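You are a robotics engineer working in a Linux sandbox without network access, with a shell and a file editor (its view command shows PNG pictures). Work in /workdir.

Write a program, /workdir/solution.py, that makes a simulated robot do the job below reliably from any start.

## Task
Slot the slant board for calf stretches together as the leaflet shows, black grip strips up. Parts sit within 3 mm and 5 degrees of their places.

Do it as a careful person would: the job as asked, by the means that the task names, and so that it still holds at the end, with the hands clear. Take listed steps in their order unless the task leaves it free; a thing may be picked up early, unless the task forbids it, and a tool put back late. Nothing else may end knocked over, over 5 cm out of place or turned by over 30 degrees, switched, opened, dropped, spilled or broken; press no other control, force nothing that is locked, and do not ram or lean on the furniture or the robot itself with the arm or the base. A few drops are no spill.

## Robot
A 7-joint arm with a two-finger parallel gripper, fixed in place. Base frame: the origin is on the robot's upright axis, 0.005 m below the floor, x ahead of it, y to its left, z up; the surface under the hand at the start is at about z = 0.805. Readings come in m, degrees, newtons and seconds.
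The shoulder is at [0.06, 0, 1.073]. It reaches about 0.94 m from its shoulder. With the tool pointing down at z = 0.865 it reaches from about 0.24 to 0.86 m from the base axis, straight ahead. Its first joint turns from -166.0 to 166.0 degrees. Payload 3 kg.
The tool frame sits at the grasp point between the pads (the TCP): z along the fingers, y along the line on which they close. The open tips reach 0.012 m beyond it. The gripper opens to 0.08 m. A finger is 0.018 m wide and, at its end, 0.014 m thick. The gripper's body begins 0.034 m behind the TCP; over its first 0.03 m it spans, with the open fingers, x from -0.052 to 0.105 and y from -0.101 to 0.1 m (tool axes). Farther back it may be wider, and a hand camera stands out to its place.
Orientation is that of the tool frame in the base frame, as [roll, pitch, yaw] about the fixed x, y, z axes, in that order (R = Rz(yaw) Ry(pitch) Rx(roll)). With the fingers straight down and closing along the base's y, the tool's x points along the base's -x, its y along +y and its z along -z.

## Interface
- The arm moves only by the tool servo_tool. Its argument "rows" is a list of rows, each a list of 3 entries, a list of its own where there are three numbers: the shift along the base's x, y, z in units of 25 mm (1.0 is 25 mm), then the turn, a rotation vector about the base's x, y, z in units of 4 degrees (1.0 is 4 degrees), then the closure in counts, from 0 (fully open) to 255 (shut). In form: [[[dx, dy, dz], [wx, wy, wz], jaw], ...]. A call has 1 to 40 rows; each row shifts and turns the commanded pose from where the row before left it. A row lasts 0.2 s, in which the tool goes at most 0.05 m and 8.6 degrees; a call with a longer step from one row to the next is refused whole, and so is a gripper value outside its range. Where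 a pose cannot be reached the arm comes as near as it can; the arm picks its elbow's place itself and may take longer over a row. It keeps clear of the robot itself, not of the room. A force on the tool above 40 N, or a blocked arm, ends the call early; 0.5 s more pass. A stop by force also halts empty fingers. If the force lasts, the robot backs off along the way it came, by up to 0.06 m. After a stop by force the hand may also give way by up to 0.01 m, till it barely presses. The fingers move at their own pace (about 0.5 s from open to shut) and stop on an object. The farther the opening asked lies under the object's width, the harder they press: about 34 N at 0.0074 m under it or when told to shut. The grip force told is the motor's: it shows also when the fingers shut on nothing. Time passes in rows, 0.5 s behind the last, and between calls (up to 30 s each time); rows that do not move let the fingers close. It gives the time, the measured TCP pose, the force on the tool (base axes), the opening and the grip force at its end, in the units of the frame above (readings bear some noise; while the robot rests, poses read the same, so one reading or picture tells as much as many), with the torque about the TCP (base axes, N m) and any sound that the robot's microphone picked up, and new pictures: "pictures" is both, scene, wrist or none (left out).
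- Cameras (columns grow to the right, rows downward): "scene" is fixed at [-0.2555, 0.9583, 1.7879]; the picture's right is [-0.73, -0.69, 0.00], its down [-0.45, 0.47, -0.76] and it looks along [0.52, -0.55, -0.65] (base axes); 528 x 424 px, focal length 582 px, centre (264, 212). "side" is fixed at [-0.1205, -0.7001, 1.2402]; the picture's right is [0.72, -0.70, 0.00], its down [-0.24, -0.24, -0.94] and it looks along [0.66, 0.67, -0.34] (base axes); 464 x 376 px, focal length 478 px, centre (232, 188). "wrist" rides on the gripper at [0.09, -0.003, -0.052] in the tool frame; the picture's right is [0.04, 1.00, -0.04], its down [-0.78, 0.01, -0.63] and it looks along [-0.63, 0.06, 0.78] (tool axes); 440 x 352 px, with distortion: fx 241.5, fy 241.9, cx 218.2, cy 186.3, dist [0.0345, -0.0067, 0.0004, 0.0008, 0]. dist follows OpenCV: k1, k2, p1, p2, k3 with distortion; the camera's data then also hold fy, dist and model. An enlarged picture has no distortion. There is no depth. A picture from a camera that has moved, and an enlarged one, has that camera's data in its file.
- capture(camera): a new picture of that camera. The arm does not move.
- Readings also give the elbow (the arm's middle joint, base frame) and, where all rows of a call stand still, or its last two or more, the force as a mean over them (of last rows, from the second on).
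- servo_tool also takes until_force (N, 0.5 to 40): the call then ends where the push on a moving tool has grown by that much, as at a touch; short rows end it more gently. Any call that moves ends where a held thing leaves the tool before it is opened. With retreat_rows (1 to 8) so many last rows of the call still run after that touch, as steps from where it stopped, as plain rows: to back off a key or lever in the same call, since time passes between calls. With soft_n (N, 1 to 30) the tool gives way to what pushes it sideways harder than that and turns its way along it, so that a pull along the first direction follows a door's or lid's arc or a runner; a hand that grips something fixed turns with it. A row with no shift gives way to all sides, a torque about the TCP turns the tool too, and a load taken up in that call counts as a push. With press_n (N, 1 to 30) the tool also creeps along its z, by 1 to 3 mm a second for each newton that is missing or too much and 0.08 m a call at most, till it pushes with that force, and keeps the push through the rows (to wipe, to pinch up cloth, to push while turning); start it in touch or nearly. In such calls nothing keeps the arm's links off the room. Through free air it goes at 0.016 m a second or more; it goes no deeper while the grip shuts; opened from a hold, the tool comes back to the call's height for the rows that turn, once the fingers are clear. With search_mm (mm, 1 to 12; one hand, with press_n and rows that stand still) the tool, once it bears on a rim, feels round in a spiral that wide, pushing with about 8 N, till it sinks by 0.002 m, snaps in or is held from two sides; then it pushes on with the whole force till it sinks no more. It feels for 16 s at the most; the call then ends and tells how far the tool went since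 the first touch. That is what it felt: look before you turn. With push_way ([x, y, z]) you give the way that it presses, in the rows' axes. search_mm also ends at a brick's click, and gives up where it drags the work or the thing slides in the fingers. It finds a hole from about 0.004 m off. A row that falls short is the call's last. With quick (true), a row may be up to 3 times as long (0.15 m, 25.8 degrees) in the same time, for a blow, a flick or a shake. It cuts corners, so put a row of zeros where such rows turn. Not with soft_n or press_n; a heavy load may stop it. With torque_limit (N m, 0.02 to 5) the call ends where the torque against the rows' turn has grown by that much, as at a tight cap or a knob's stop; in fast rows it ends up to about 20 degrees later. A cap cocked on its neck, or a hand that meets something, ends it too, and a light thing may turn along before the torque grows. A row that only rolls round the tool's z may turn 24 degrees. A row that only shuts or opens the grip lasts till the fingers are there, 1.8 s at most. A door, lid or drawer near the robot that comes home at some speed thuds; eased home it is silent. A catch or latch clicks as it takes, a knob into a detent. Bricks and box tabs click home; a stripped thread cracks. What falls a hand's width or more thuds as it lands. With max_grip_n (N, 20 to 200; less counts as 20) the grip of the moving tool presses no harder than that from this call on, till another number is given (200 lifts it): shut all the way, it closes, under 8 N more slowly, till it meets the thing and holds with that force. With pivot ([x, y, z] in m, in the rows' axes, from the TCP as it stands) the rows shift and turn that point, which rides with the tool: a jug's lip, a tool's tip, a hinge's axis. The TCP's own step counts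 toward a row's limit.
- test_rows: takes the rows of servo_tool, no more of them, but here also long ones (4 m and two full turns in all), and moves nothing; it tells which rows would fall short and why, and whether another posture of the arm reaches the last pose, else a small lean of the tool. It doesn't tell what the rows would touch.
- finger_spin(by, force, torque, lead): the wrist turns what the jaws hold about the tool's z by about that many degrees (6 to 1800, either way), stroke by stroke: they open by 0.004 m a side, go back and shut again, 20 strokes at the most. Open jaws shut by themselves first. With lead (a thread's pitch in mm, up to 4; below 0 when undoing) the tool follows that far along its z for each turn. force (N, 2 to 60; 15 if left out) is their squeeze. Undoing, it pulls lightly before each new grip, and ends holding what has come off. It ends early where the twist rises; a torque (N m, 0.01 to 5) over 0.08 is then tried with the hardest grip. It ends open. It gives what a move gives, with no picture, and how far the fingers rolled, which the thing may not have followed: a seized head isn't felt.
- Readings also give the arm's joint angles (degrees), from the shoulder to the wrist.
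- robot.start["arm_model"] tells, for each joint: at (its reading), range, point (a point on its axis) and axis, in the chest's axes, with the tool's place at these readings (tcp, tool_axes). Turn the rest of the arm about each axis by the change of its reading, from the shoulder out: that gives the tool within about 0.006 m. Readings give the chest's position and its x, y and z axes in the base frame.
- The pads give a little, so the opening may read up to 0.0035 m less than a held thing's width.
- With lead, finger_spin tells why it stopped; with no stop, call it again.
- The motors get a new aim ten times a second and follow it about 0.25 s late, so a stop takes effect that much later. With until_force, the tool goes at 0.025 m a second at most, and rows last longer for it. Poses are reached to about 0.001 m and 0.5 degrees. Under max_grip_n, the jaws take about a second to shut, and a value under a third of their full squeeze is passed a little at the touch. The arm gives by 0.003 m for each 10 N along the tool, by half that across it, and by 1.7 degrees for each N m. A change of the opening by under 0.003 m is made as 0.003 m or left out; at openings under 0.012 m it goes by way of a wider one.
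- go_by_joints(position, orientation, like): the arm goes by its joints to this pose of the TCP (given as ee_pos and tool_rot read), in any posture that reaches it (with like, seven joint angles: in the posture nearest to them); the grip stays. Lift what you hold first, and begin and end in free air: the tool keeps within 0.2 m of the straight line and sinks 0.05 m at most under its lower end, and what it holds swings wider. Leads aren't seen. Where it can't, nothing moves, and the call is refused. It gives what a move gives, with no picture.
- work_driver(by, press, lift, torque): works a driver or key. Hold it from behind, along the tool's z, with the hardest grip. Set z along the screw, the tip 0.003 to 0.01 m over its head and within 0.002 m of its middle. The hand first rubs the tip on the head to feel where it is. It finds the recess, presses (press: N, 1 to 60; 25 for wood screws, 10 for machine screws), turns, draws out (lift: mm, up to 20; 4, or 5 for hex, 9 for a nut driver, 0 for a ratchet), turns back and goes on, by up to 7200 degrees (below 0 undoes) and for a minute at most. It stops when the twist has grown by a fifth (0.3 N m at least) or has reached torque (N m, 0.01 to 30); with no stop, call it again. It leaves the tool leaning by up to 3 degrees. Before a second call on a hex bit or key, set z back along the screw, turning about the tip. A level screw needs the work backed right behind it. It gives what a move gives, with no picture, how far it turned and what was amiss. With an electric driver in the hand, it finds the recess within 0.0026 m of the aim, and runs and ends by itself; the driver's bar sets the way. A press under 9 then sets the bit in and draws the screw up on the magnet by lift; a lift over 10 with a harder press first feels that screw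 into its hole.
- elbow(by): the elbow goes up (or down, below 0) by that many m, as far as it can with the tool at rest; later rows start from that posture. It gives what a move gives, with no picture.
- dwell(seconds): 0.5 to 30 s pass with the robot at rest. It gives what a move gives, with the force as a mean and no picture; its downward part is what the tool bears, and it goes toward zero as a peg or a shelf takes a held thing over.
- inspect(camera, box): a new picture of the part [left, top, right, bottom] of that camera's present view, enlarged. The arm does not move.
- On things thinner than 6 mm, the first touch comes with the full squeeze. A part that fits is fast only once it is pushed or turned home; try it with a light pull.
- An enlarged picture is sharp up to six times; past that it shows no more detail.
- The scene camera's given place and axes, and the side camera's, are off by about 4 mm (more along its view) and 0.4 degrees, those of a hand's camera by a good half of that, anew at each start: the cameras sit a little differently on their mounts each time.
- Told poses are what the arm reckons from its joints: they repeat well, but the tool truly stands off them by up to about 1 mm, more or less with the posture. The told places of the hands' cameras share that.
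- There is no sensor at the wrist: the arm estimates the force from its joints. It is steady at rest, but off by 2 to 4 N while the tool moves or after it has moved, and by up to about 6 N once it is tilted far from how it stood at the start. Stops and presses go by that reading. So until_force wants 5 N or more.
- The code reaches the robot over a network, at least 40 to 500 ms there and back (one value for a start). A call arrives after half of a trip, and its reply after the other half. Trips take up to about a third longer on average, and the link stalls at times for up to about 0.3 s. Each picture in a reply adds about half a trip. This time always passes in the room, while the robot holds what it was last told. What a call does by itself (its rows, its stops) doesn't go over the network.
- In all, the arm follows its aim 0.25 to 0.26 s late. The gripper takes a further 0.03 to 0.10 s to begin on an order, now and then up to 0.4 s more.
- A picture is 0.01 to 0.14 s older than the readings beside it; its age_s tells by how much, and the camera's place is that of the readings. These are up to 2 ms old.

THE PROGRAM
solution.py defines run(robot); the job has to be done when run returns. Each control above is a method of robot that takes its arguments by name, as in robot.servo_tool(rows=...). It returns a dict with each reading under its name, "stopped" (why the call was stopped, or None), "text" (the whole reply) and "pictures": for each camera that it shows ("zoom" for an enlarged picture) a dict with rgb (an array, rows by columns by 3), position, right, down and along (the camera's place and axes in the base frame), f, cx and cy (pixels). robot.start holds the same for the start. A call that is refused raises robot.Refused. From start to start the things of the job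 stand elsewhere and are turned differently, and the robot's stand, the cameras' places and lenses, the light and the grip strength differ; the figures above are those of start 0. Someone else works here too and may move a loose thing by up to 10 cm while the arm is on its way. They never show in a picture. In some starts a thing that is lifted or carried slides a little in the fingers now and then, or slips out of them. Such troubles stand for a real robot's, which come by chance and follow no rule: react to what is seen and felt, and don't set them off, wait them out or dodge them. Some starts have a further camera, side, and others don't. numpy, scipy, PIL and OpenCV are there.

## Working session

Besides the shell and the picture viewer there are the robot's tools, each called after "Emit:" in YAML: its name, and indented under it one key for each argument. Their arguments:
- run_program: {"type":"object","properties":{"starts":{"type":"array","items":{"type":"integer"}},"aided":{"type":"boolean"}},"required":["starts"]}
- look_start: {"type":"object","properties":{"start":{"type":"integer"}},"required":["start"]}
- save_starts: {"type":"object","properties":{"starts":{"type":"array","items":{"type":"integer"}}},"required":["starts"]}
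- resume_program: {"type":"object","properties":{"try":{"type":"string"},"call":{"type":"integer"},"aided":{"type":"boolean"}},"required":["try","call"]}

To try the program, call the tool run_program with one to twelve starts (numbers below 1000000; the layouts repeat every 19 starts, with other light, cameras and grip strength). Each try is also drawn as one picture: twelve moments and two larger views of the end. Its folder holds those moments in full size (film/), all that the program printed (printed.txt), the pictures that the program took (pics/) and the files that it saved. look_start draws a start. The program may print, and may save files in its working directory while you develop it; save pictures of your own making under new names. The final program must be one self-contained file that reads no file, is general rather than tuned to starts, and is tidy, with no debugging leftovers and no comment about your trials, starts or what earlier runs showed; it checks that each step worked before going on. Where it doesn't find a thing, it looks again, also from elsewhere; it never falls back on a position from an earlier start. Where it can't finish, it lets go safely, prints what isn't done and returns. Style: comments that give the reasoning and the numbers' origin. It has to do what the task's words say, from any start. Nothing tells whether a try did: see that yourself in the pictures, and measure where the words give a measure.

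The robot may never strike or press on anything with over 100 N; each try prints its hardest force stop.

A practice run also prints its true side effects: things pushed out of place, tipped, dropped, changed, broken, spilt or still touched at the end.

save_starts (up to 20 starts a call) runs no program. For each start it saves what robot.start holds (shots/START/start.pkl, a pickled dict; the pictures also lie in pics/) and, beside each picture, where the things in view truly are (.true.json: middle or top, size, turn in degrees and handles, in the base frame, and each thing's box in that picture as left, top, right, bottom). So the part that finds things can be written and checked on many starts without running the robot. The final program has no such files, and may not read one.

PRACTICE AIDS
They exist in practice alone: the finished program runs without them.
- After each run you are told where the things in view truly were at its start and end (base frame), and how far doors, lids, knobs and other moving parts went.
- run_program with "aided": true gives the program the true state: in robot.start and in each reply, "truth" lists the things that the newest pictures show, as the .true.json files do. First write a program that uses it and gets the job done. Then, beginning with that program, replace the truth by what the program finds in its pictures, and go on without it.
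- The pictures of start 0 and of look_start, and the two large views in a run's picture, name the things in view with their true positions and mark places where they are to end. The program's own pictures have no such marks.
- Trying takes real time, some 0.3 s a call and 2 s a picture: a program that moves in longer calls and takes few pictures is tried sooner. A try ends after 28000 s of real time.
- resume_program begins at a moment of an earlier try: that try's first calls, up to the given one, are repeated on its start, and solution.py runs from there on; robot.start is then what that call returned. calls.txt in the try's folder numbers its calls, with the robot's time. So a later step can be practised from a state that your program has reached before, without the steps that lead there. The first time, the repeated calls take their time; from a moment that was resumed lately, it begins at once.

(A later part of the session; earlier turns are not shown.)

```bash
cd /workdir && cat src/10_geom.py src/20_parts.py src/45_plan.py
```

```text
import collections
import functools
import itertools

import cv2
import numpy as np
from scipy.optimize import least_squares
from scipy.spatial import ConvexHull
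from scipy.spatial.transform import Rotation

# --------------------------------------------------------------------------------------
# Poses: 4 x 4 matrices. The whole program reckons in millimetres and degrees.
# --------------------------------------------------------------------------------------

X, Y, Z = np.eye(3)
inv = np.linalg.inv
norm = np.linalg.norm


def pose(axes=np.eye(3), place=(0, 0, 0)):
    result = np.eye(4)
    result[:3, :3], result[:3, 3] = axes, place
    return result


def shift(x=0.0, y=0.0, z=0.0):
    return pose(place=(x, y, z))


def turn(vector):
    """Rotation by a rotation vector."""
    return pose(cv2.Rodrigues(np.radians(np.asarray(vector, float)))[0])


def turn_about(point, vector):
    return shift(*point) @ turn(vector) @ shift(*-point)


def twist(six):
    """Pose from a shift and a rotation vector."""
    return shift(*six[:3]) @ turn(six[3:])


def twists(sixes):
    frames = np.tile(np.eye(4), (len(sixes), 1, 1))
    frames[:, :3, :3] = Rotation.from_rotvec(sixes[:, 3:], degrees=True).as_matrix()
    frames[:, :3, 3] = sixes[:, :3]
    return frames


def untwist(frame):
    return np.r_[frame[:3, 3], Rotation.from_matrix(frame[:3, :3]).as_rotvec(degrees=True)]


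def carry(frame, points):
    """Points given in a frame, in that frame's parent."""
    return np.asarray(points, float) @ frame[:3, :3].T + frame[:3, 3]


def unit(vectors):
    return vectors / np.maximum(norm(vectors, axis=-1, keepdims=True), 1e-9)


def dot(a, b):
    return (a * b).sum(-1)


def bearing(vector):
    return np.degrees(np.arctan2(vector[1], vector[0]))


def wrap(angle):
    return (angle + 180) % 360 - 180


def apart(a, b):
    """Distance and angle between two poses."""
    six = untwist(inv(a) @ b)
    return norm(six[:3]), norm(six[3:])


def lean(frame):
    """Angle between a frame's z and the upright."""
    return np.degrees(np.arccos(np.clip(frame[2, 2], -1, 1)))


# --------------------------------------------------------------------------------------
# The kit. Sizes are nominal (measured in calibrated pictures); all parts share one scale,
# which is measured on the plate. In a part's frame x is its length, y the way that the
# jaws close on it, and z up.
# --------------------------------------------------------------------------------------

PLATE = (145.0, 85.0, 20.0)     # half length, half width, thickness
BOARD = 6.0                     # half thickness of ribs and wedges
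CUT = 6.5                       # half width of every slot and notch
TAB = 12.0                      # depth of a rib's tab
GAUGE = 55.0                    # notches and holes lie this far from a part's middle
BEVEL = 0.4                     # radius of the parts' edges
# Rib: place of its slot on the plate, half length of the tab, height, depth of notches.
RIBS = {"tall rib": (85.0, 36.0, 85.0, 42.5), "low rib": (-50.0, 22.0, 46.0, 23.0)}
WEDGE_HALF, WEDGE_LOW, SLOPE = 130.0, 33.7, 20.0
WEDGE_NOTCHES = ((-50.0, 23.0), (85.0, 43.0))       # place and height
PEGS = (16.0, 56.0, 106.0, 156.0, 206.0, 256.0)     # along the slope, from its low end
PEG_RADIUS, PEG_LENGTH, HOLE_RADIUS = 3.95, 12.0, 4.7
BARS = {"heel bar": (80.0, 13.0, 34.0), "slat": (80.0, 18.0, 16.0)}   # like PLATE
STRIP = (44.0, 11.0)            # half length and half width of a slat's grip strip
FELT = 8.0                      # thickness of the felt boards that parts are laid out on


def on_slope(along):
    """Frame on a wedge's sloping edge: x uphill, z along the pegs."""
    return shift(-WEDGE_HALF, 0, WEDGE_LOW) @ turn(-SLOPE * Y) @ shift(along)


def slope_height(x):
    return WEDGE_LOW + (x + WEDGE_HALF) * np.tan(np.radians(SLOPE))


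def rectangle(u0, u1, v0, v1):
    return [(u0, v0), (u1, v0), (u1, v1), (u0, v1)]


def box(xs, ys, zs):
    return np.array(list(itertools.product(xs, ys, zs)), float)


def hull(corners):
    """Planes (outward normal, offset) that bound a convex solid."""
    return np.unique(ConvexHull(corners).equations.round(6), axis=0)


def crossings(points, ways, planes, skin=0.0):
    """Where lines enter and leave a convex solid. Those that miss it leave before they enter."""
    outside = points @ planes[:, :3].T + planes[:, 3] + skin
    rate = ways @ planes[:, :3].T
    rate[abs(rate) < 1e-9] = 1e-9
    crossing = -outside / rate
    return np.where(rate < 0, crossing, -np.inf).max(-1), np.where(rate > 0, crossing, np.inf).min(-1)


def passage(points, way, solids):
    """Where lines first enter and last leave the solids; far out of bounds if they don't."""
    enter, leave = np.swapaxes([crossings(points, way, planes) for planes in solids], 0, 1)
    return np.where(enter < leave, enter, 1e3).min(0), np.where(enter < leave, leave, -1e3).max(0)


def hidden(points, eye, solids, skin=0.35):
    """Which points have one of the convex solids between them and the eye.

    The solids are shrunk by a skin, so that they don't hide their own near side."""
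    result = np.zeros(len(points), bool)
    for planes in solids:
        enter, leave = crossings(points, eye - points, planes, skin)
        result |= enter.clip(0) < leave.clip(max=1)
    return result


def depth_in(points, solids):
    """How deep each point lies in the solids (below 0: at least that far outside)."""
    return np.max([-(points @ p[:, :3].T + p[:, 3]).max(-1) for p in solids], axis=0)


# Kinds of edge. Any straight line in the room passes for a lengthwise edge; a part is told
# by its short and round ones. Creases (between two faces that both show) may be faint.
LONG, SHORT, ROUND, CREASE = range(4)
WALNUT, PALE, TEAL, BLACK = range(4)


class Shape:
    """What a camera can see of a part: points on its edges and on its coloured faces."""

    SPACING = 2.5

    def __init__(self):
        # An edge point is a row: place, tangent, the normals of its two faces, the way to
        # its darker side if that is known, the signed radius if it is a peg's outline, and
        # its kind.
        self.edges = np.zeros((0, 17))
        self.patches = np.zeros((0, 6))     # place and normal
        self.colours = np.zeros(0, int)
        self.solids, self.pegs, self.lines = [], [], []
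        self.corners = np.zeros((0, 3))

    def line(self, start, end, face_a, face_b, dark=0 * Z, radius=0.0):
        start, end = np.array(start, float), np.array(end, float)
        length = norm(end - start)
        # Corners blur into the next edge, so the points keep 1.5 mm from them.
        along = np.linspace(1.5, length - 1.5, max(int(length / self.SPACING), 3))
        kind = ROUND if radius else LONG if abs(end - start)[0] > 30 else SHORT
        if length > 40:
            self.lines.append((start, end, np.add(face_a, face_b)))
        rest = np.r_[unit(end - start), face_a, face_b, dark, radius, kind]
        points = start + along[:, None] * unit(end - start)
        self.edges = np.r_[self.edges, np.c_[points, np.tile(rest, (len(along), 1))]]

    def outline(self, profile, half):
        """Edges of a board cut to an anticlockwise profile in x and z."""
        points = np.array([(x, 0, z) for x, z in profile], float)
        ends = np.roll(points, -1, axis=0)
        normals = np.cross(unit(ends - points), -Y)
        for i, (point, end) in enumerate(zip(points, ends)):
            self.line(point - half * Y, point + half * Y, normals[i], normals[i - 1])
            for side in (-Y, Y):
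                self.line(point + half * side, end + half * side, normals[i], side)

    def block(self, profile, half):
        corners = np.array([(x, y, z) for x, z in profile for y in (-half, half)], float)
        self.solids.append(hull(corners))
        self.corners = np.r_[self.corners, corners]

    def dark_rectangle(self, x, half_x, half_y):
        corners = [(u, v, 0) for u, v in rectangle(x - half_x, x + half_x, -half_y, half_y)]
        for start, end in zip(corners, corners[1:] + corners[:1]):
            self.line(start, end, Z, Z, np.cross(Z, unit(np.subtract(end, start))))

    def hole(self, x, z, face):
        angles = np.arange(20) * np.pi / 10
        out = np.c_[np.cos(angles), np.sin(angles), 0 * angles]
        rim = np.c_[(x, 0, z) + HOLE_RADIUS * out, np.cross(Z, out),
                    np.tile(np.r_[face, face], (20, 1)), -out,
                    np.tile([0, ROUND], (20, 1))]
        self.edges = np.r_[self.edges, rim]

    def paint(self, colour, normal, points):
        rows = np.c_[points, np.tile(normal, (len(points), 1))]
        self.patches = np.r_[self.patches, rows]
        self.colours = np.r_[self.colours, [colour] * len(points)]

    def edges_from(self, eye):
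        """The edge points that show from the eye, their tangents, dark sides and kinds."""
        points, tangents, face_a, face_b, dark, radius, kind = np.split(
            self.edges, (3, 6, 9, 12, 15, 16), axis=1)
        sight = unit(eye - points)
        across = unit(np.cross(tangents, sight))
        facing_a, facing_b, ridge = dot(face_a, sight), dot(face_b, sight), face_a + face_b
        rim = facing_a * facing_b < 0
        crease = ~rim & (dot(face_a, face_b) < 0.9)
        outward = across * np.sign(dot(across, ridge))[:, None]
        points = points + across * radius
        # A crease next to a face seen edge-on can't be told from that face's outline.
        shows = rim | (radius[:, 0] != 0) | (np.minimum(facing_a, facing_b) > 0.22)
        shows &= abs(dot(tangents, sight)) < 0.93
        shows[shows] = ~hidden(points[shows], eye, self.solids)
        points = points + BEVEL * (rim[:, None] * (outward - ridge)
                                   - 0.3 * crease[:, None] * ridge)
        kind = np.where(crease, CREASE, kind[:, 0])
        return points[shows], tangents[shows], dark[shows], kind[shows]


def plate_shape():
    """Origin in the middle of the top; x leads away from the teal stripe."""
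    length, width, thickness = PLATE
    shape = Shape()
    shape.outline(rectangle(-length, length, -thickness, 0), width)
    shape.block(rectangle(-length, length, -thickness, 0), width)
    # Its foot melts into its shadow; of the long top edges every third point is enough.
    shape.edges = shape.edges[shape.edges[:, 2] > -thickness][::3]
    for x, tab, _, _ in RIBS.values():
        shape.dark_rectangle(x, CUT, tab + 0.5)
    shape.line((-134.3, -width, 0), (-134.3, width, 0), Z, Z)
    shape.paint(TEAL, Z, box([-139.5], np.linspace(-75, 75, 12), [0]))
    shape.paint(WALNUT, Z, box([-120, -80, -20, 45, 110, 135], [-75, 0, 75], [0]))
    return shape


def rib_shape(name):
    """Origin in the middle of the shoulders, which come to rest on the plate."""
    _, tab, top, depth = RIBS[name]
    end, inner, outer, floor = 77.0, GAUGE - CUT, GAUGE + CUT, top - depth
    half = [(tab, -TAB), (tab, 0), (end, 0), (end, top), (outer, top), (outer, floor),
            (inner, floor), (inner, top)]
    shape = Shape()
    shape.outline(half + [(-x, z) for x, z in half[::-1]], BOARD)
    for limits in ((-end, end, 0, floor), (-inner, inner, 0, top), (outer, end, 0, top),
                   (-end, -outer, 0, top), (-tab, tab, -TAB, floor)):
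        shape.block(rectangle(*limits), BOARD)
    xs = [-70, -40, -20, 0, 20, 40, 70]
    shape.paint(WALNUT, Z, box(xs, [0], [top]))
    for side in (-1, 1):
        shape.paint(WALNUT, side * Y, box(xs, [side * BOARD], [10, top - 8]))
    return shape


def wedge_shape():
    """Origin in the middle of the foot; x leads to the high end."""
    end = WEDGE_HALF
    (low_x, low_z), (high_x, high_z) = WEDGE_NOTCHES
    profile = [(-end, 0)]
    for x, z in WEDGE_NOTCHES:
        profile += [(x - CUT, 0), (x - CUT, z), (x + CUT, z), (x + CUT, 0)]
    shape = Shape()
    shape.outline(profile + [(end, 0), (end, slope_height(end)), (-end, WEDGE_LOW)], BOARD)
    for x0, x1, z in ((-end, low_x - CUT, 0), (low_x + CUT, high_x - CUT, 0),
                      (high_x + CUT, end, 0), (-end, 0, low_z), (0, end, high_z)):
        shape.block([(x0, z), (x1, z), (x1, slope_height(x1)), (x0, slope_height(x0))], BOARD)
    for along in PEGS:
        # The last 2 mm of a peg are tapered.
        foot, neck, tip = carry(on_slope(along), box([0], [0], [0, 10, PEG_LENGTH]))
        shape.corners = np.r_[shape.corners, [tip]]
        sides = [-PEG_RADIUS, PEG_RADIUS]
        shape.pegs.append(hull(carry(on_slope(along), box(sides, sides, [0, PEG_LENGTH]))))
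        for side in (-1, 1):
            shape.line(foot, neck, 0 * Z, 0 * Z, radius=side * PEG_RADIUS)
    xs = np.array([-120, -95, -70, -25, 5, 35, 60, 105, 122])
    shape.paint(PALE, on_slope(0)[:3, 2], np.c_[xs, 0 * xs, slope_height(xs)])
    for side in (-1, 1):
        for zs in (0 * xs + 10, slope_height(xs) - 10):
            shape.paint(PALE, side * Y, np.c_[xs, 0 * xs + side * BOARD, zs])
    return shape


def bar_shape(name):
    """Origin in the middle of the top."""
    length, width, height = BARS[name]
    shape = Shape()
    shape.outline(rectangle(-length, length, -height, 0), width)
    shape.block(rectangle(-length, length, -height, 0), width)
    for x in (-GAUGE, GAUGE):
        shape.hole(x, 0, Z)
        shape.hole(x, -height, -Z)
    colour = PALE if name == "slat" else TEAL
    xs, ys = [-72, -40, -20, 0, 20, 40, 72], [-width / 2, width / 2]
    if name == "slat":
        shape.dark_rectangle(0, *STRIP)
        shape.paint(BLACK, Z, box([-36, -18, 0, 18, 36], [-5, 5], [0]))
        shape.paint(PALE, Z, box([-72, -64, 64, 72], ys, [0]))
        shape.paint(PALE, Z, box([-30, 0, 30], [-14.5, 14.5], [0]))
    else:
        shape.paint(colour, Z, box(xs, ys, [0]))
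    shape.paint(colour, -Z, box(xs, ys, [-height]))
    for side in (-1, 1):
        shape.paint(colour, side * Y, box(xs, [side * width], [-height / 2]))
    return shape


SHAPES = {"plate": plate_shape(), "wedge": wedge_shape(),
          **{name: rib_shape(name) for name in RIBS},
          **{name: bar_shape(name) for name in BARS}}

# The hand, in the tool's frame. A finger is 14.5 thick over its last 18 mm, then it flares.
TIP, FINGER, FINGER_HALF_WIDTH, FULLY_OPEN = 12.0, 14.5, 9.0, 80.0
FINGERTIP = box([-FINGER_HALF_WIDTH, FINGER_HALF_WIDTH], [0], [TIP])
# The camera on its stalk, with the 6 mm by which it may sit off on its bracket.
CAMERA_BLOCK = np.r_[box([64, 120], [-26, 26], [-87, -37]), box([28], [0], [-92])]


def hand_blocks(opening):
    """Corners of the convex blocks that make up body, wrist, the box on the hand's back and
    the fingers."""
    blocks = [np.r_[box([-21, 21], [-102, 102], [-34]), box([-32, 32], [-103, 103], [-85, -105])],
              box([-55, 55], [-55, 55], [-260, -105]), box([-54, -20], [-46, 46], [-70, -41])]
    for side in (-1, 1):
        pad, xs = opening / 2, [-FINGER_HALF_WIDTH, FINGER_HALF_WIDTH]
        tip_ys = [side * pad, side * (pad + FINGER)]
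        blocks.append(box(xs, tip_ys, [TIP - 19, TIP]))
        blocks.append(np.r_[box(xs, tip_ys, [TIP - 19]),
                            box([-11, 11], [side * (pad + 10), side * (pad + 27)], [-36, -24])])
    return blocks


def skin_points(corners, spacing):
    """Points all over a convex block."""
    points = []
    for triangle in corners[ConvexHull(corners).simplices]:
        steps = np.linspace(0, 1, int(norm(triangle - np.roll(triangle, 1, 0), axis=1).max() / spacing) + 2)
        shares = box(steps, steps, [0])[:, :2]
        points.append(triangle[0] + shares[shares.sum(1) < 1.001] @ (triangle[1:] - triangle[0]))
    points = np.concatenate(points)
    return np.r_[corners, points[np.unique(points // spacing, axis=0, return_index=True)[1]]]


@functools.lru_cache(maxsize=None)
def hand_points(opening):
    """Points all over the hand and its camera; close together on the fingers."""
    return np.concatenate([skin_points(block, np.interp(block[:, 2].max(), (-105, -40, -7), (20, 8, 4.5)))
                           for block in hand_blocks(opening) + [CAMERA_BLOCK]])


# --------------------------------------------------------------------------------------
# Where the parts go, and the ways to hold them.
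# --------------------------------------------------------------------------------------

def leaflet(scale, near_side):
    """Steps 2 to 6 of the leaflet: each part's name and pose in the plate's frame.

    The tall rib goes first, because beside the low one it is in the hand's way. The slats
    go from the heel bar upwards, so the uphill finger always has room."""
    steps = [(name, shift(x) @ turn(90 * Z)) for name, (x, *_) in RIBS.items()]
    steps += [("wedge", shift(y=side * GAUGE)) for side in (near_side, -near_side)]
    for name, along in zip(["heel bar"] + ["slat"] * 5, PEGS):
        steps.append((name, on_slope(along) @ shift(z=BARS[name][2]) @ turn(90 * Z)))
    return [(name, pose(frame[:3, :3], frame[:3, 3] * scale)) for name, frame in steps]


def twins(name, frame):
    """The poses in which a part looks and fits the same."""
    return [frame] if name == "wedge" else [frame, frame @ turn(180 * Z)]


def mates(name, scale):
    """The two points at which a part meets those that carry it."""
    if name in RIBS:
        return scale * box([-RIBS[name][1], RIBS[name][1]], [0], [-TAB])
    if name in BARS:
        return scale * box([-GAUGE, GAUGE], [0], [-BARS[name][2]])
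    return scale * np.array([(x, 0, z) for x, z in WEDGE_NOTCHES])


def stances(name):
    """The axes that can point up while the part rests on a level surface."""
    return [Z, -X, Y, -Y] + [X] * (name != "wedge") + [-Z] * (name in ("slat", *RIBS))


def turns_left(name, up):
    """How many quarter turns it takes to set a part upright, given its axis that points up.

    The hand is too wide to roll a part over near the desk; it can only tip it about the
    line on which the jaws close. So the way leads over standing on end. The tall rib is
    wider than the jaws open, so lying flat it is first taken by its tab."""
    axis = abs(up).argmax()
    return (1, 3 if name == "tall rib" else 2, 0 if up[2] > 0 else 2)[axis]


def entry_tilt(below, scale, depth):
    """How a slat, gripped `depth` below its top, gets onto its pegs: the angle by which it
    leans uphill, and the height of its underside above the slope when it is let go.

    The gap to the part below is narrower than a finger (9 mm at the heel bar, 14 mm at a
    slat). Leaning lifts the downhill fingertip over that part while the pegs are already in
    the holes. This is the least lean that gets them half in, or else as deep as they go."""
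    _, half, height = np.multiply(BARS["slat"], scale)
    _, their_half, their_height = np.multiply(BARS[below], scale)
    wall = scale * (PEGS[1] - PEGS[0] if below == "heel bar" else PEGS[2] - PEGS[1]) - their_half
    angles = np.radians(np.arange(38))
    over = their_height + 0.5 - (height - depth) / np.cos(angles) - wall * np.tan(angles)
    heights = np.maximum(half * np.sin(angles), over).clip(scale * PEG_LENGTH / 2)
    return np.degrees(angles[heights.argmin()]), heights.min()


class Grip:
    """The tool's pose in a part's frame, and the part's width there. The hand may come in
    rolled by a few degrees; the part lines up with the pads as they close."""

    def __init__(self, frame, width, cost=0.0, roll=0.0):
        self.frame, self.width, self.cost, self.roll = frame, width, cost, roll
        self.rolled = frame @ turn(roll * X)


class Entry:
    """How a part that is held with the grip comes down on its seat."""

    def __init__(self, part, seat, grip, below):
        self.seat, self.grip, self.up = seat, grip, seat[:3, 2]
        self.mates = mates(part.name, part.scale)
        self.middle = carry(seat, self.mates).mean(0)
        # The heights at which something has to find its slot or hole. A wedge meets the tall
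        # rib with its notch, then that rib's notch and the low rib, then the low rib's notch.
        self.gates = part.scale * np.array([85, 43, 23] if part.name == "wedge" else [PEG_LENGTH])
        self.tilt = self.stop = 0.0
        if part.name == "slat":
            self.tilt, self.stop = entry_tilt(below, part.scale, -carry(grip.frame, FINGERTIP)[:, 2].min())

    def tool(self, height):
        return (shift(*(self.middle + height * self.up)) @ turn(self.tilt * unit(np.cross(self.up, Z)))
                @ shift(*-self.middle) @ self.seat @ self.grip.frame)

    def height(self, tool):
        return (carry(tool @ inv(self.grip.frame), self.mates).mean(0) - self.middle) @ self.up


def sunk(depth, pitch):
    """A pitched tool whose fingertips' foremost corner lies at z = depth."""
    return shift(z=depth - carry(turn(pitch * Y), FINGERTIP)[:, 2].max()) @ turn(pitch * Y)


def top_of(name, scale):
    """A frame on a part's top, over its centre of mass, with z leading into the part."""
    top = on_slope(160) if name == "wedge" else shift(z=RIBS[name][2] if name in RIBS else 0)
    return pose(top[:3, :3], top[:3, 3] * scale) @ turn(180 * X)


@functools.lru_cache
def fitting_grips(name, scale):
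    """The grips with which a part can be put in its place: from above, near its centre of
    mass. Boards are taken with the whole pad; bars so that the fingers clear what is below."""
    top, depth = top_of(name, scale), {"slat": 9, "heel bar": 18}.get(name, 25)
    width = 2 * scale * (BARS[name][1] if name in BARS else BOARD)
    pitches = (0, 10, -10) if name in BARS else (0, 10, -10, 20, -20)
    # The far wedge may stand so far off that the hand only gets there leaning.
    rolls = range(-10, 11, 2) if name == "wedge" else (0, 3, -3)
    grips = []
    for flip, slide, pitch in itertools.product((0, 180), range(-24, 25, 12), pitches):
        frame = top @ shift(slide) @ sunk(depth, pitch) @ turn(flip * Z)
        cost = abs(slide) / 12 + abs(pitch) / 10 + (name == "wedge") * flip / 60
        if hand_clears(frame, width + 4, [Part(name, np.eye(4), scale)]):
            grips += [Grip(frame, width, cost + abs(roll) / 2, roll) for roll in rolls]
    return grips


def grips_along(part, face, pitch):
    """The grips that come in through a face of the part (a frame: the jaws close along its y
    and enter along its z) and have 40 square mm of each pad on the part. The cost grows with
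    the twist that the part's weight can put on the pads."""
    solids, corners = part.solids(), part.corners()
    inside = box(*map(np.arange, corners.min(0) + 2, corners.max(0), [4] * 3))
    inside = inside[depth_in(inside, solids) > 0]
    weight = 4 ** 3 * len(inside) * 7e-6    # newtons, for wood of 700 kg a cubic metre
    pad = box(range(-8, 9, 2), [0], range(-5, 12, 2))
    low, high = np.sort(carry(inv(face), corners), axis=0)[[0, -1]]
    for x in np.arange(low[0] - 7, high[0] + 7, 1 if high[0] - low[0] < 110 else 4):
        probes = box([x], np.linspace(low[1], high[1], 9), [0]).clip(low + 1, high - 1) * (1, 1, 0)
        surface = passage(carry(face, probes), face[:3, 2], solids)[0].min()
        for depth in {min(depth, high[2] - low[2] - 1.2) for depth in (14, 22)}:
            frame = face @ shift(x, 0, surface) @ sunk(depth, pitch)
            near, far = passage(carry(frame, pad), face[:3, 1], solids)
            touch, width = pad[(near < near.min() + 5) & (far > far.max() - 5)], far.max() - near.min()
            if 0 < width < FULLY_OPEN - 2.5 and len(touch) >= 10:
                lever = norm((carry(inv(frame), inside.mean(0)) - touch.mean(0))[::2])
                radius = norm(touch - touch.mean(0), axis=1).mean()
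                yield Grip(frame @ shift(y=near.min() + width / 2), width,
                           weight * lever / radius / 5 + 80 / len(touch))


@functools.lru_cache
def all_grips(name, scale):
    """For each way of turning the hand: the grips that keep it off the part, best first, and
    thinned out to one in 8 mm."""
    part, groups = Part(name, np.eye(4), scale), []
    for (across, entry), sign, pitch in itertools.product(
            itertools.permutations((X, Y, Z), 2), (-1, 1), (0, 15, -15, 33, -33, 45, -45)):
        face = pose(np.c_[np.cross(across, sign * entry), across, sign * entry])
        grips = sorted(grips_along(part, face, pitch), key=lambda grip: grip.cost)
        for flip in (0, 180):
            groups.append([])
            for grip in grips:
                frame = grip.frame @ turn(flip * Z)
                if (all(norm(frame - other.frame) >= 8 for other in groups[-1])
                        and hand_clears(frame, min(grip.width + 3.2, FULLY_OPEN), [part])):
                    groups[-1].append(Grip(frame, grip.width, grip.cost))
    return list(filter(None, groups))


def hand_clears(tool, opening, parts):
    """Whether the hand is 1 mm clear of the parts."""
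    points = carry(tool, hand_points(round(opening * 2) / 2))
    for part in parts:
        corners = part.corners()
        near = points[((points > corners.min(0) - 6) & (points < corners.max(0) + 6)).all(1)]
        if len(near) and depth_in(near, part.solids(pegs=True)).max() > -1:
            return False
    return True
```

```bash
cd /workdir && cat src/40_arm.py src/35_find.py dev/hooks.py
```

```text
# --------------------------------------------------------------------------------------
# The arm and its camera.
# --------------------------------------------------------------------------------------

class Trouble(Exception):
    """A step did not work."""


DOWN = turn(180 * Y)    # fingers down, the camera looking along +x


def tool_axes(heading, pitch=0.0):
    """The camera looks towards the heading; pitch turns it further down."""
    return turn(heading * Z) @ turn(pitch * Y) @ DOWN


def tilt_of(tool):
    return 180 - lean(tool)


def between(a, b, share):
    return a @ twist(untwist(inv(a) @ b) * share)


class Arm:
    def __init__(self, robot):
        self.robot = robot
        self.take(robot.start)
        # Rows count from the commanded pose, which the sticky joints miss by some 0.5 mm.
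        self.aim = self.pose
        self.jaw = self.counts(self.opening)
        model = robot.start["arm_model"]
        self.shoulder = 1000 * (np.array(robot.start["chest position"]) + model["point"][0])
        pictures = robot.start["pictures"]
        self.mount = inv(self.pose) @ camera_pose(pictures["wrist"])
        self.camera = Camera("wrist", pictures["wrist"])

    def take(self, reply):
        self.reply = reply
        self.pose = pose(Rotation.from_euler("xyz", reply["tool_rot"], degrees=True).as_matrix(),
                         1000 * np.array(reply["ee_pos"]))
        self.opening = 1000 * reply["gripper_width"]
        self.force = np.array(reply["wrist_force"])

    @staticmethod
    def counts(opening):
        return int(np.clip(round(255 * (1 - opening / FULLY_OPEN)), 0, 255))

    def send(self, frames, **options):
        """One row for each pose. Returns why the arm stopped early, or None."""
        for first in range(0, len(frames), 40):
            path = [self.aim] + frames[first:first + 40]
            rows = [[((b - a)[:3, 3] / 25).tolist(), (untwist(b @ inv(a))[3:] / 4).tolist(), self.jaw]
                    for a, b in zip(path, path[1:])]
            self.take(self.robot.servo_tool(rows=rows, **options))
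            if self.reply["stopped"]:
                self.aim = self.pose
                if "left the tool" in self.reply["stopped"]:
                    raise Trouble("the part has slipped out of the fingers")
                return self.reply["stopped"]
            self.aim = path[-1]
        return None

    def move(self, goal, speed=150.0, **options):
        """Straight to the goal, at so many mm a second."""
        distance, angle = apart(self.aim, goal)
        count = int(max(distance / (0.2 * speed), angle / min(speed / 10, 8))) + 1
        return self.send([between(self.aim, goal, (k + 1) / count) for k in range(count)],
                         **options)

    def nudge(self, step, speed=25.0, **options):
        return self.move(shift(*step) @ self.aim, speed, **options)

    def set_jaws(self, opening, **options):
        self.jaw = self.counts(opening)
        self.send([self.aim] * 2, **options)

    def polar(self, frame):
        """A tool pose as bearing from the shoulder, reach, height, turn of the hand against
        that bearing, and tilt. The wrist turns from -119 to 209 degrees in these terms."""
        out = frame[:3, 3] - self.shoulder
        tilt = np.cross(-Z, frame[:3, 2])
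        tilt = unit(tilt) * np.degrees(np.arccos(np.clip(-frame[2, 2], -1, 1)))
        heading = bearing(-(turn(-tilt) @ frame)[:3, 0])
        azimuth = bearing(out)
        return np.r_[azimuth, norm(out[:2]), frame[2, 3], wrap(heading - azimuth - 45) + 45,
                     carry(turn(-azimuth * Z), tilt)]

    def from_polar(self, polar):
        azimuth, reach, height, hand = polar[:4]
        return (shift(*self.shoulder[:2]) @ turn(azimuth * Z) @ shift(reach, 0, height)
                @ turn(polar[4:]) @ tool_axes(hand))

    def spare_reach(self, frame):
        """How much farther the arm could stretch. Its last bend lies 207 mm behind the
        TCP, and the links from there to the shoulder add up to 807 mm."""
        wrist = carry(frame, -207 * Z) - self.shoulder
        along = wrist @ frame[:3, 2]
        return 719 - np.hypot(np.sqrt(wrist @ wrist - along ** 2) - 88, along)

    def wrist(self, frame):
        """With the elbow up: the wrist's place, its bend, and the hand's turn on it.

        Upper arm and forearm span 327 and 393 mm; the forearm's axis dips 12 degrees more."""
        fingers, last = frame[:3, 2], carry(frame, -207 * Z) - self.shoulder
        forearm = unit(last) - 0.5 * Z
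        for _ in range(4):
            link = unit(forearm - (forearm @ fingers) * fingers)
            wrist = last - 88 * link
            cosine = (wrist @ wrist + 393 ** 2 - 327 ** 2) / (2 * 393 * norm(wrist))
            dip = np.degrees(np.arccos(min(cosine, 1))) + 12
            forearm = carry(turn(dip * unit(np.cross(Z, wrist))), unit(wrist))
        return wrist, np.degrees(np.arccos(forearm @ fingers)), wrap(bearing(-link @ frame[:3, :3]) - 45) + 45

    def reaches(self, frame):
        """Whether the pose keeps clear of the joints' limits and of a straight wrist. The
        more the hand is tilted, the more depends on the elbow, so the wider the margins."""
        margin = max(tilt_of(frame) - 25, 0) / 2
        if self.spare_reach(frame) < 4 + 2 * margin or not -125 < self.polar(frame)[3] < 200:
            return False
        _, bend, hand = self.wrist(frame)
        return bend > 12 + margin and margin - 116 < hand < 200 - margin

    def raise_elbow(self):
        """The elbow drifts sideways as the arm works; on top it is clear of the desk."""
        elbow = 1000 * np.array(self.reply["elbow"]) - self.shoulder
        if abs(elbow @ unit(np.cross(Z, self.wrist(self.pose)[0]))) > 80:
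            self.take(self.robot.elbow(by=0.2))
            self.aim = self.pose

    def drawn_in(self, frame, spare=15.0):
        """The pose, moved towards the robot as far as it takes to be in easy reach."""
        polar = self.polar(frame)
        while self.spare_reach(self.from_polar(polar)) < spare:
            polar[1] -= 2
        return self.from_polar(polar)

    def travel(self, goal, height):
        """Round the robot to the goal, crossing over at no less than the height."""
        start, end = self.polar(self.aim), self.polar(goal)
        stations = [start]
        for polar in (start, end):
            raised = shift(z=max(height - polar[2], 0)) @ self.from_polar(polar)
            stations.append(self.polar(self.drawn_in(raised)))
        stations = np.array(stations + [end])
        # Rows of at most 42 mm and 7.5 degrees, the first and last ones shorter.
        legs = np.diff(stations, axis=0)
        lengths = norm(np.c_[np.radians(legs[:, 0]) * stations[:, 1].max(), legs[:, 1:3]], axis=1)
        angles = abs(legs[:, 0] + legs[:, 3]) + norm(legs[:, 4:], axis=1) + abs(legs[:, 0]) / 2
        marks = np.r_[0, np.cumsum(np.maximum(lengths / 42, angles / 7.5) + 1e-6)]
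        steps = np.r_[0.3, 0.6, np.ones(int(marks[-1])), 0.6, 0.3]
        moments = np.cumsum(steps) / steps.sum() * marks[-1]
        path = np.transpose([np.interp(moments, marks, column) for column in stations.T])
        stopped = self.send([self.from_polar(polar) for polar in path])
        if stopped:
            raise Trouble(f"the arm stopped on its way ({stopped})")
        # With no load on the tool, a lasting gap between aim and pose is an error in the aim.
        self.aim = between(self.aim, self.pose, 0.25)
        self.raise_elbow()

    def viewpoint(self, point, distance, heading, pitch):
        """A tool pose that has the point in the middle of the camera's clear field, which
        lies 28 degrees off the fingers."""
        axes = tool_axes(heading, pitch)
        ahead = self.mount[:3, 3] + carry(turn(-28 * Y), distance * Z)
        return self.leant_in(shift(*(point - carry(axes, ahead))) @ axes, point)

    def leant_in(self, frame, point, spare=20.0):
        """The pose, swung about the point towards the robot until it is in easy reach."""
        swing = turn(unit(np.cross(point - self.shoulder, Z)))
        for _ in range(45):
            if self.spare_reach(frame) < spare:
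                frame = shift(*point) @ swing @ shift(*-point) @ frame
        return self.drawn_in(frame)

    def look(self, points, camera=None):
        """A picture enlarged to frame the points, from a fixed camera or else the hand's."""
        blocks = [carry(self.pose, block) for block in hand_blocks(self.opening)]
        if camera:
            blocks.append(carry(self.pose, CAMERA_BLOCK))
            place = camera_pose(camera.lens) @ camera.error
            cube = box([-1, 1], [-1, 1], [-1, 1])
            joints = self.shoulder, 1000 * np.array(self.reply["elbow"]), carry(self.pose, -230 * Z)
            blocks += [np.r_[a + 65 * cube, b + 65 * cube] for a, b in zip(joints, joints[1:])]
        else:
            camera, place = self.camera, self.pose @ self.mount
        reply = self.robot.inspect(camera=camera.name, box=camera.crop(carry(inv(place), points)))
        return View(reply["pictures"]["zoom"], camera, self.pose, blocks,
                    norm(points.mean(0) - place[:3, 3]))

    def settle(self, goal, points, axis):
        """Nudge the tool until the points (in its frame) are within 0.8 mm of where the goal
        has them, seen along the axis. The joints stick and jump, so it gets no better."""
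        for _ in range(2):
            misses = carry(goal, points) - carry(self.pose, points)
            misses -= np.outer(misses @ axis, axis)
            if norm(misses, axis=1).max() < 0.8:
                return
            spin = untwist(goal @ inv(self.pose))[3:] @ axis
            middle = carry(self.pose, points).mean(0)
            self.send([shift(*(middle + 0.4 * misses.mean(0))) @ turn(0.4 * spin * axis)
                       @ shift(*-middle) @ self.aim])

    def stir(self, way, advance, radius):
        """Advance while circling three times, out to the radius and back to the middle."""
        side = unit(np.cross(way, self.aim[:3, 0]))
        rows = np.arange(1, 27)
        radii = np.interp(rows, [1, 24, 26], [0.45 * radius, radius, 0])
        depths = np.interp(rows, [0, 2, 20], [0, 0.4 * advance, advance])
        return self.send([shift(*(carry(turn(45 * row * way), size * side) + depth * way)) @ self.aim
                          for row, size, depth in zip(rows, radii, depths)])



# --------------------------------------------------------------------------------------
# Finding: each straight line in a picture may be an edge of the part that is sought.
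# --------------------------------------------------------------------------------------

# Scores of find(), which count colours too: look-alikes in the room stay below CLEAR.
CLEAR, LIKELY = 0.57, 0.48
NO_POSES = np.zeros((0, 4, 4))


def segments(view, table):
    """The rays to both ends of each straight line that is over 30 mm long on the table."""
    if view.segments is None:
        red, green, blue = np.moveaxis(16 * np.sqrt(view.rgb), -1, 0)
        found = [cv2.createLineSegmentDetector(0, 0.8, 0.6, 1.0).detect(tone.astype(np.uint8))[0]
                 for tone in ((red + green + blue) / 3, np.clip(128 + red - blue, 0, 255))]
        pixels = np.concatenate([np.zeros((0, 1, 4))] + [f for f in found if f is not None])
        rays = view.rays(pixels.reshape(-1, 2, 2))
        rays = rays[rays[..., 2].max(1) < -0.5]
        spots = view.meet(rays, table)
        view.segments = rays[norm(spots[:, 1] - spots[:, 0], axis=1) > 30]
    return view.segments


def resting_poses(part, view, table):
    """The poses that come of sliding and turning the part where it rests, until one of its
    edges covers a line in the picture."""
    rays, frames = segments(view, table), [NO_POSES]
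    normals = unit(np.cross(rays[:, 0], rays[:, 1]))
    for start, end, ridge in part.shape.lines:
        start, end = carry(part.stretched(), [start, end])
        way, length = unit(end - start), norm(end - start)
        if part.pose[2, :3] @ ridge < 0.5:
            continue
        # The edge has to lie in the plane of the two rays, which it does at two headings.
        spread = np.arccos(np.clip(-normals[:, 2] * way[2] / norm(normals[:, :2], axis=1)
                                   / norm(way[:2]), -1, 1))
        for side, along in itertools.product((-1, 1), np.arange(12, length - 10, 4)):
            angles = bearing(normals.T) - bearing(way) + side * np.degrees(spread)
            axes = Rotation.from_rotvec(np.outer(angles, Z), degrees=True).as_matrix()
            point = start + along * way
            spots = view.meet(rays, point[2])
            moves = np.tile(np.eye(4), (len(rays), 1, 1))
            moves[:, :3, :3], moves[:, :3, 3] = axes, spots.mean(1) - axes @ point
            fits = 0.4 * norm(spots[:, 1] - spots[:, 0], axis=1) < min(along, length - along)
            frames.append(moves[fits] @ part.pose)
    return np.concatenate(frames)


def middles_of(part, frames):
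    return (frames @ np.r_[part.at(np.eye(4)).middle(), 1])[:, :3]


def best(part, frames, views, count):
    return frames[np.argsort(-likeness(part, frames, views))[:count]]


def polish(part, frames, views, slack):
    """The likeliest of the poses, after they have been jiggled by less and less."""
    dice = np.random.default_rng(0)
    middle = shift(*part.at(np.eye(4)).middle())
    for share, count in ((1, 8), (0.7, 6), (0.5, 4), (0.3, 2)):
        steps = np.r_[[np.zeros(6)], dice.normal(size=(40, 6)) * slack * share]
        jiggles = middle @ twists(steps) @ inv(middle)
        frames = (best(part, frames, views, count)[:, None] @ jiggles).reshape(-1, 4, 4)
    return part.at(best(part, frames, views, 1)[0], part.held)


def resting(part, up, height):
    """The part on a level surface, with its middle over the origin and the given axis up."""
    stance = turn(180 * X if up[2] < 0 else 90 * np.cross(up, Z))
    x, y, _ = part.at(stance).middle()
    return part.at(shift(-x, -y, height - part.at(stance).corners()[:, 2].min()) @ stance)


def at_rest(part, ups, views, table):
    """Rough poses of a part that rests level, with one of the given axes up, on the table
    or on something as thick as the plate."""
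    rough = [NO_POSES]
    for up, view in itertools.product(ups, views):
        if len(segments(view, table)):
            frames = resting_poses(resting(part, up, table + FELT), view, table)
            frames = best(part, frames, [view], 800)
            # One picture can't tell the height, so the others get a choice along its rays.
            sight = middles_of(part, frames) - view.eye
            for rise in range(-16, 17, 8):
                rough.append(frames.copy())
                rough[-1][:, :3, 3] += rise * sight / sight[:, 2:]
    return np.concatenate(rough)


def line_in_room(rays, view, views, table):
    """The ends of a line of the picture, at the heights where the other views see it too."""
    heights = table + np.arange(-3.0, 200, 3)
    ends = view.meet(rays[:, None], heights[:, None])
    # Every pair of heights that is no steeper than 50 degrees.
    first, last = np.nonzero(abs(heights[:, None] - heights) < 1.2 * norm(ends[0, 0] - ends[1, 0]))
    support = np.zeros(len(first))
    for other in views:
        local = carry(inv(other.pose), ends).astype(np.float32)
        a, b = local[..., :2] / np.maximum(local[..., 2:], 1)
        along = b[last] - a[first]
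        x, y = (a[first] + along * np.linspace(0.05, 0.95, 6, dtype=np.float32)[:, None, None]).T
        support += other.look_up(x, y, other.direction(*along.T)[:, None], 0)[0].mean(1)
    return np.array([ends[0, first[support.argmax()]], ends[1, last[support.argmax()]]])


def lines_in_room(part, view, views, table, known):
    """The 30 boldest lines of the picture that may be edges of the part: they have its colour
    on one side, and lie neither on the desk nor on a known part."""
    rays, lines = segments(view, table), []
    if not len(rays):
        return lines
    helpers = sorted(views, key=lambda other: norm(other.eye - view.eye))[1:5]
    starts, ends = np.swapaxes(view.project(view.eye + 100 * rays), 0, 1)
    pixels, side = np.linspace(starts, ends, 10), 2.5 * unit(ends - starts)[:, ::-1] * (1, -1)
    left, right = (sample(view.rgb, pixels + way).mean(0) for way in (side, -side))
    colour = np.maximum(view.colours(left), view.colours(right))[part.shape.colours[-1]]
    for k in np.argsort(-colour * norm(np.log((left + 15) / (right + 15)), axis=1) * norm(ends - starts, axis=1))[:120]:
        points = np.linspace(*line_in_room(rays[k], view, helpers, table), 5)
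        if points[:, 2].max() > table + 9 and all(depth_in(points, other.solids()).min() < -5 for other in known):
            lines.append(points[[0, -1]])
    return lines[:30]


def leaning(part, views, table, known):
    """Rough poses of a part that lies any way at all: rolled about each line in the room."""
    rolls = np.array([turn(angle * X) for angle in range(0, 360, 15 if part.name in BARS else 5)])
    rolls = np.r_[rolls, turn(180 * Y) @ rolls]
    edges = [(part.scale * norm(end - start),
              inv(pose(np.c_[unit(end - start), unit(ridge), unit(np.cross(end - start, ridge))],
                       part.scale * (start + end) / 2)))
             for start, end, ridge in part.shape.lines if start[1] > 0 or part.name == "wedge"]
    rough = [NO_POSES]
    for view in views:
        for start, end in lines_in_room(part, view, views, table, known):
            way, level = unit(end - start), unit(np.cross(Z, end - start))
            line = pose(np.c_[way, level, np.cross(way, level)], (start + end) / 2) @ rolls
            line, frames = line[line[:, :3, 1] @ unit(view.eye - start) > -0.6], [NO_POSES]
            for length, back in edges:
                play = (length - norm(end - start) + 8) * (norm(end - start) > length / 3)
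                frames += [line @ (shift(slide) @ back) for slide in np.arange(3 - play / 2, play / 2, 6)]
            frames = np.concatenate(frames)
            lowest = (frames[:, 2, :3] @ part.shape.corners.T).min(1) * part.scale + frames[:, 2, 3]
            rough.append(best(part, frames[lowest > table - 12], [view], 200))
    return np.concatenate(rough)


def find(part, rough, views, known, wanted=1):
    """Up to `wanted` such parts near the rough poses, besides the known ones; surest first."""
    middles = middles_of(part, rough)
    scores, found, chosen = likeness(part, rough, views), [], []
    for other in known:
        scores[depth_in(middles, other.solids()) > -4] = 0
    for rank in range(30 * wanted):
        if scores.max(initial=0) < (0.12 if len(chosen) < wanted else 0.55 * chosen[-1].score):
            break
        k = scores.argmax()
        alike = (norm(middles - middles[k], axis=1) < 14) & (abs(rough[:, :, 0] @ rough[k, :, 0]) > 0.99)
        alike &= rough[:, :, 2] @ rough[k, :, 2] > 0.9
        first = scores[k]
        scores[alike] = 0
        near = sorted(views, key=lambda view: norm(view.eye - middles[k]))
        near = [view for view in near if view.shows(part.at(rough[k]).corners()).mean() > 0.6][:5]
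        if len(near) > 1:
            guess = polish(part, rough[alike], near, [2, 2, 3, 2, 2, 1.5])
            guess.rough, guess.rank = first, rank
            fit([guess], near, [5, 5, 5, 2, 2, 3], known, scale_slack=1e-6 if known else 0.05)
            guess.score = np.sqrt(judge(guess, near, known) * likeness(guess, guess.pose[None], views)[0])
            found.append(guess)
        chosen = []
        for guess in sorted(found, key=lambda guess: -guess.score):
            if guess.score > LIKELY and len(chosen) < wanted and not clash(guess, known + chosen):
                chosen.append(guess)
    return chosen


class Desk:
    """A map of where the desk is bare: there it has the colour that prevails round the
    plate, and its grain lies on the same spot from one viewpoint as from the next."""

    CELL, HALF = 2.0, 900.0

    def __init__(self, views, plate, table):
        self.origin, self.table, self.stale = plate.pose[:2, 3] - self.HALF, table, False
        steps = np.arange(0, 2 * self.HALF, self.CELL)
        xs, ys = np.meshgrid(self.origin[0] + steps, self.origin[1] + steps, indexing="ij")
        places = np.dstack([xs, ys, 0 * xs + table])
        plans, seen = [], []
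        for view in views:
            pixels = view.project(places)
            plans.append(np.log(sample(view.rgb, pixels) + 8) @ View.OPPONENT.T)
            seen.append(view.shows(places.reshape(-1, 3)).reshape(xs.shape))
        ring = abs(depth_in(places + 5 * Z, plate.solids()) + 25) < 15
        colour = np.median(np.concatenate([plan[ring & mask] for plan, mask in zip(plans, seen)]), 0)
        odd = [norm((cv2.blur(plan, (3, 3)) - colour) / (0.6, 0.11, 0.16), axis=2) > 1 for plan in plans]
        grains = [plan[..., 0] - cv2.GaussianBlur(plan[..., 0], (0, 0), 2) for plan in plans]
        grains = [grain / np.sqrt(cv2.blur(grain ** 2, (9, 9)) + 1e-6) for grain in grains]
        agree, pairs = 0.0, 0.1
        for a, b, mask_a, mask_b in zip(grains, grains[1:], seen, seen[1:]):
            # The arm's told poses may be a cell out against each other.
            fits = [cv2.blur(a * np.roll(b, step, (0, 1)), (19, 19))
                    for step in itertools.product((-1, 0, 1), repeat=2)]
            agree, pairs = agree + np.max(fits, 0) * (mask_a & mask_b), pairs + (mask_a & mask_b)
        # Small gaps in the agreement are just places where the grain is faint.
        level = cv2.morphologyEx(np.uint8(agree / pairs > 0.3), cv2.MORPH_CLOSE, np.ones((13, 13)))
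        bare = (level > 0) & (np.sum(np.logical_and(odd, seen), 0) < 0.4 * np.sum(seen, 0))
        # How far it is from each cell to the nearest thing or edge.
        self.room = self.CELL * cv2.distanceTransform(bare.astype(np.uint8), cv2.DIST_L2, 3)
        # What is not bare, but has bare desk round it, is a thing of unknown height.
        top = np.zeros(bare.shape, np.uint8)
        if self.room.max() > 10:
            cv2.fillConvexPoly(top, cv2.convexHull(np.argwhere(self.room.T > 10).astype(np.int32)), 1)
        self.clutter = top & ~bare
        self.spots = places[::10, ::10][self.room[::10, ::10] > 20]

    def below(self, points, values):
        cells = np.clip((points[..., :2] - self.origin) / self.CELL, 0, len(values) - 1).astype(int)
        return values[cells[..., 0], cells[..., 1]]

    def risk(self, points):
        """The share of the points that are over things, the lower the more. Most things on
        the desk are about 50 mm high, hardly any over 250 mm."""
        return (self.below(points, self.clutter) * ramp(points[..., 2] - self.table, 250, 50)).mean(-1)

# ---- development hooks ----
import pickle, time, traceback
_LOG = []; _T0 = time.time(); _views = []; _ov = {}; _f = open('trace.txt', 'w')
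def dbg(*a):
    print(*[np.round(x, 2) if isinstance(x, (np.ndarray, float, np.floating)) else x for x in a], file=_f, flush=True)
np.set_printoptions(suppress=True, linewidth=200, legacy='1.25')
class _Spy:
    def __init__(s, r): s.r = r; s.start = r.start; s.Refused = r.Refused; s.n = 0; s.truth = {}
    def __getattr__(s, k):
        def f(**a):
            s.n += 1
            r = getattr(s.r, k)(**a)
            if 'truth' in r and k == 'inspect': _LOG.append((s.n, r['truth']))
            if 'ee_pos' in r:
                extra = [l for l in r['text'].split('\n') if l.split(':')[0] not in ('time_s','ee_pos','tool_rot','wrist_force','wrist_torque','gripper_width','finger_force','joint angles','elbow','chest position','chest axes','mean force',"joints allow a turn about the tool's z of")]
                dbg('   #%d t%.0f' % (s.n, r['time_s']), len(a.get('rows', [])), {q: v for q, v in a.items() if q not in ('rows', 'push_way')} or '', np.array(r['ee_pos']) * 1000, 'F', r['wrist_force'], 'w', round(r['gripper_width'] * 1000, 1), r['finger_force'], 'q', np.array(r['joint angles']).astype(int), *extra)
            return r
        return f
_look = Arm.look
def look(self, *a, **k):
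    v = _look(self, *a, **k); v.id = self.robot.n; _views.append((v.id, v.tool, self.opening, _cams.index(v.camera), v.hand)); return v
Arm.look = look
_send = Arm.send
def send(self, *a, **k):
    r = _send(self, *a, **k); _f.seek(_f.tell() - 1); dbg(' lag', (self.pose - self.aim)[:3, 3].round(1), untwist(self.pose @ inv(self.aim))[3:].round(1)); return r
Arm.send = send
_judge = judge
def judge(part, views, others=(), *a, **k):
    sc = _judge(part, views, others, *a, **k)
    for v in views:
        pts = v.edge_points(part, others)[0]
        _ov.setdefault(getattr(v, 'id', 0), []).append((part.name, part.held, part.pose, part.scale, sc, v.project(carry(part.stretched(v.tool), pts)).astype('f2')))
    return sc
RESUME = None
import io
class _P(pickle.Pickler):
    def persistent_id(s, o):
        if isinstance(o, _Spy): return ('spy',)
        if isinstance(o, Shape): return ('shape', [k for k, v in SHAPES.items() if v is o][0])
        if isinstance(o, type) and globals().get(o.__name__) is o and (o.__module__ == Job.__module__ or o is Move): return ('class', o.__name__)
_step = Job.step
def step(self):
    dbg('=====', self.scene.to_come()[0].name, len(self.scene.built), 'held' if self.scene.held else '', self.arm.robot.n, 'cpu %.0f' % time.process_time())
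    with open('state_%d.pkl' % self.arm.robot.n, 'wb') as f: _P(f).dump(self.__dict__)
    return _step(self)
Job.step = step
_prepare = Job.prepare
def prepare(self):
    if not RESUME: return _prepare(self)
    spy = self.arm.robot
    class U(pickle.Unpickler):
        def persistent_load(s, p): return spy if p[0] == 'spy' else SHAPES[p[1]] if p[0] == 'shape' else globals()[p[1]]
    self.__dict__.update(U(io.BytesIO(_STATE)).load()); spy.n = RESUME; self.arm.take(spy.start); _cams[:] = [self.arm.camera] + self.scene.cameras
Job.prepare = prepare
_ainit = Arm.__init__
def _arminit(self, robot):
    if RESUME: self.robot = robot; self.shoulder = np.array([60, 0, 1073.])
    else: _ainit(self, robot)
Arm.__init__ = _arminit
_run = run
def run(robot):
    spy = _Spy(robot)
    try: _run(spy)
    except Exception: dbg(traceback.format_exc()); raise
    finally:
        dbg('real', time.time() - _T0, 'cpu', time.process_time())
        pickle.dump(dict(truth=_LOG, views=_views, ov=_ov, cam=[(c.error, c.grey) for c in _cams]), open('log.pkl', 'wb'))
_cams = []; _ci = Camera.__init__
def _cinit(self, *a): _ci(self, *a); _cams.append(self)
Camera.__init__ = _cinit
```

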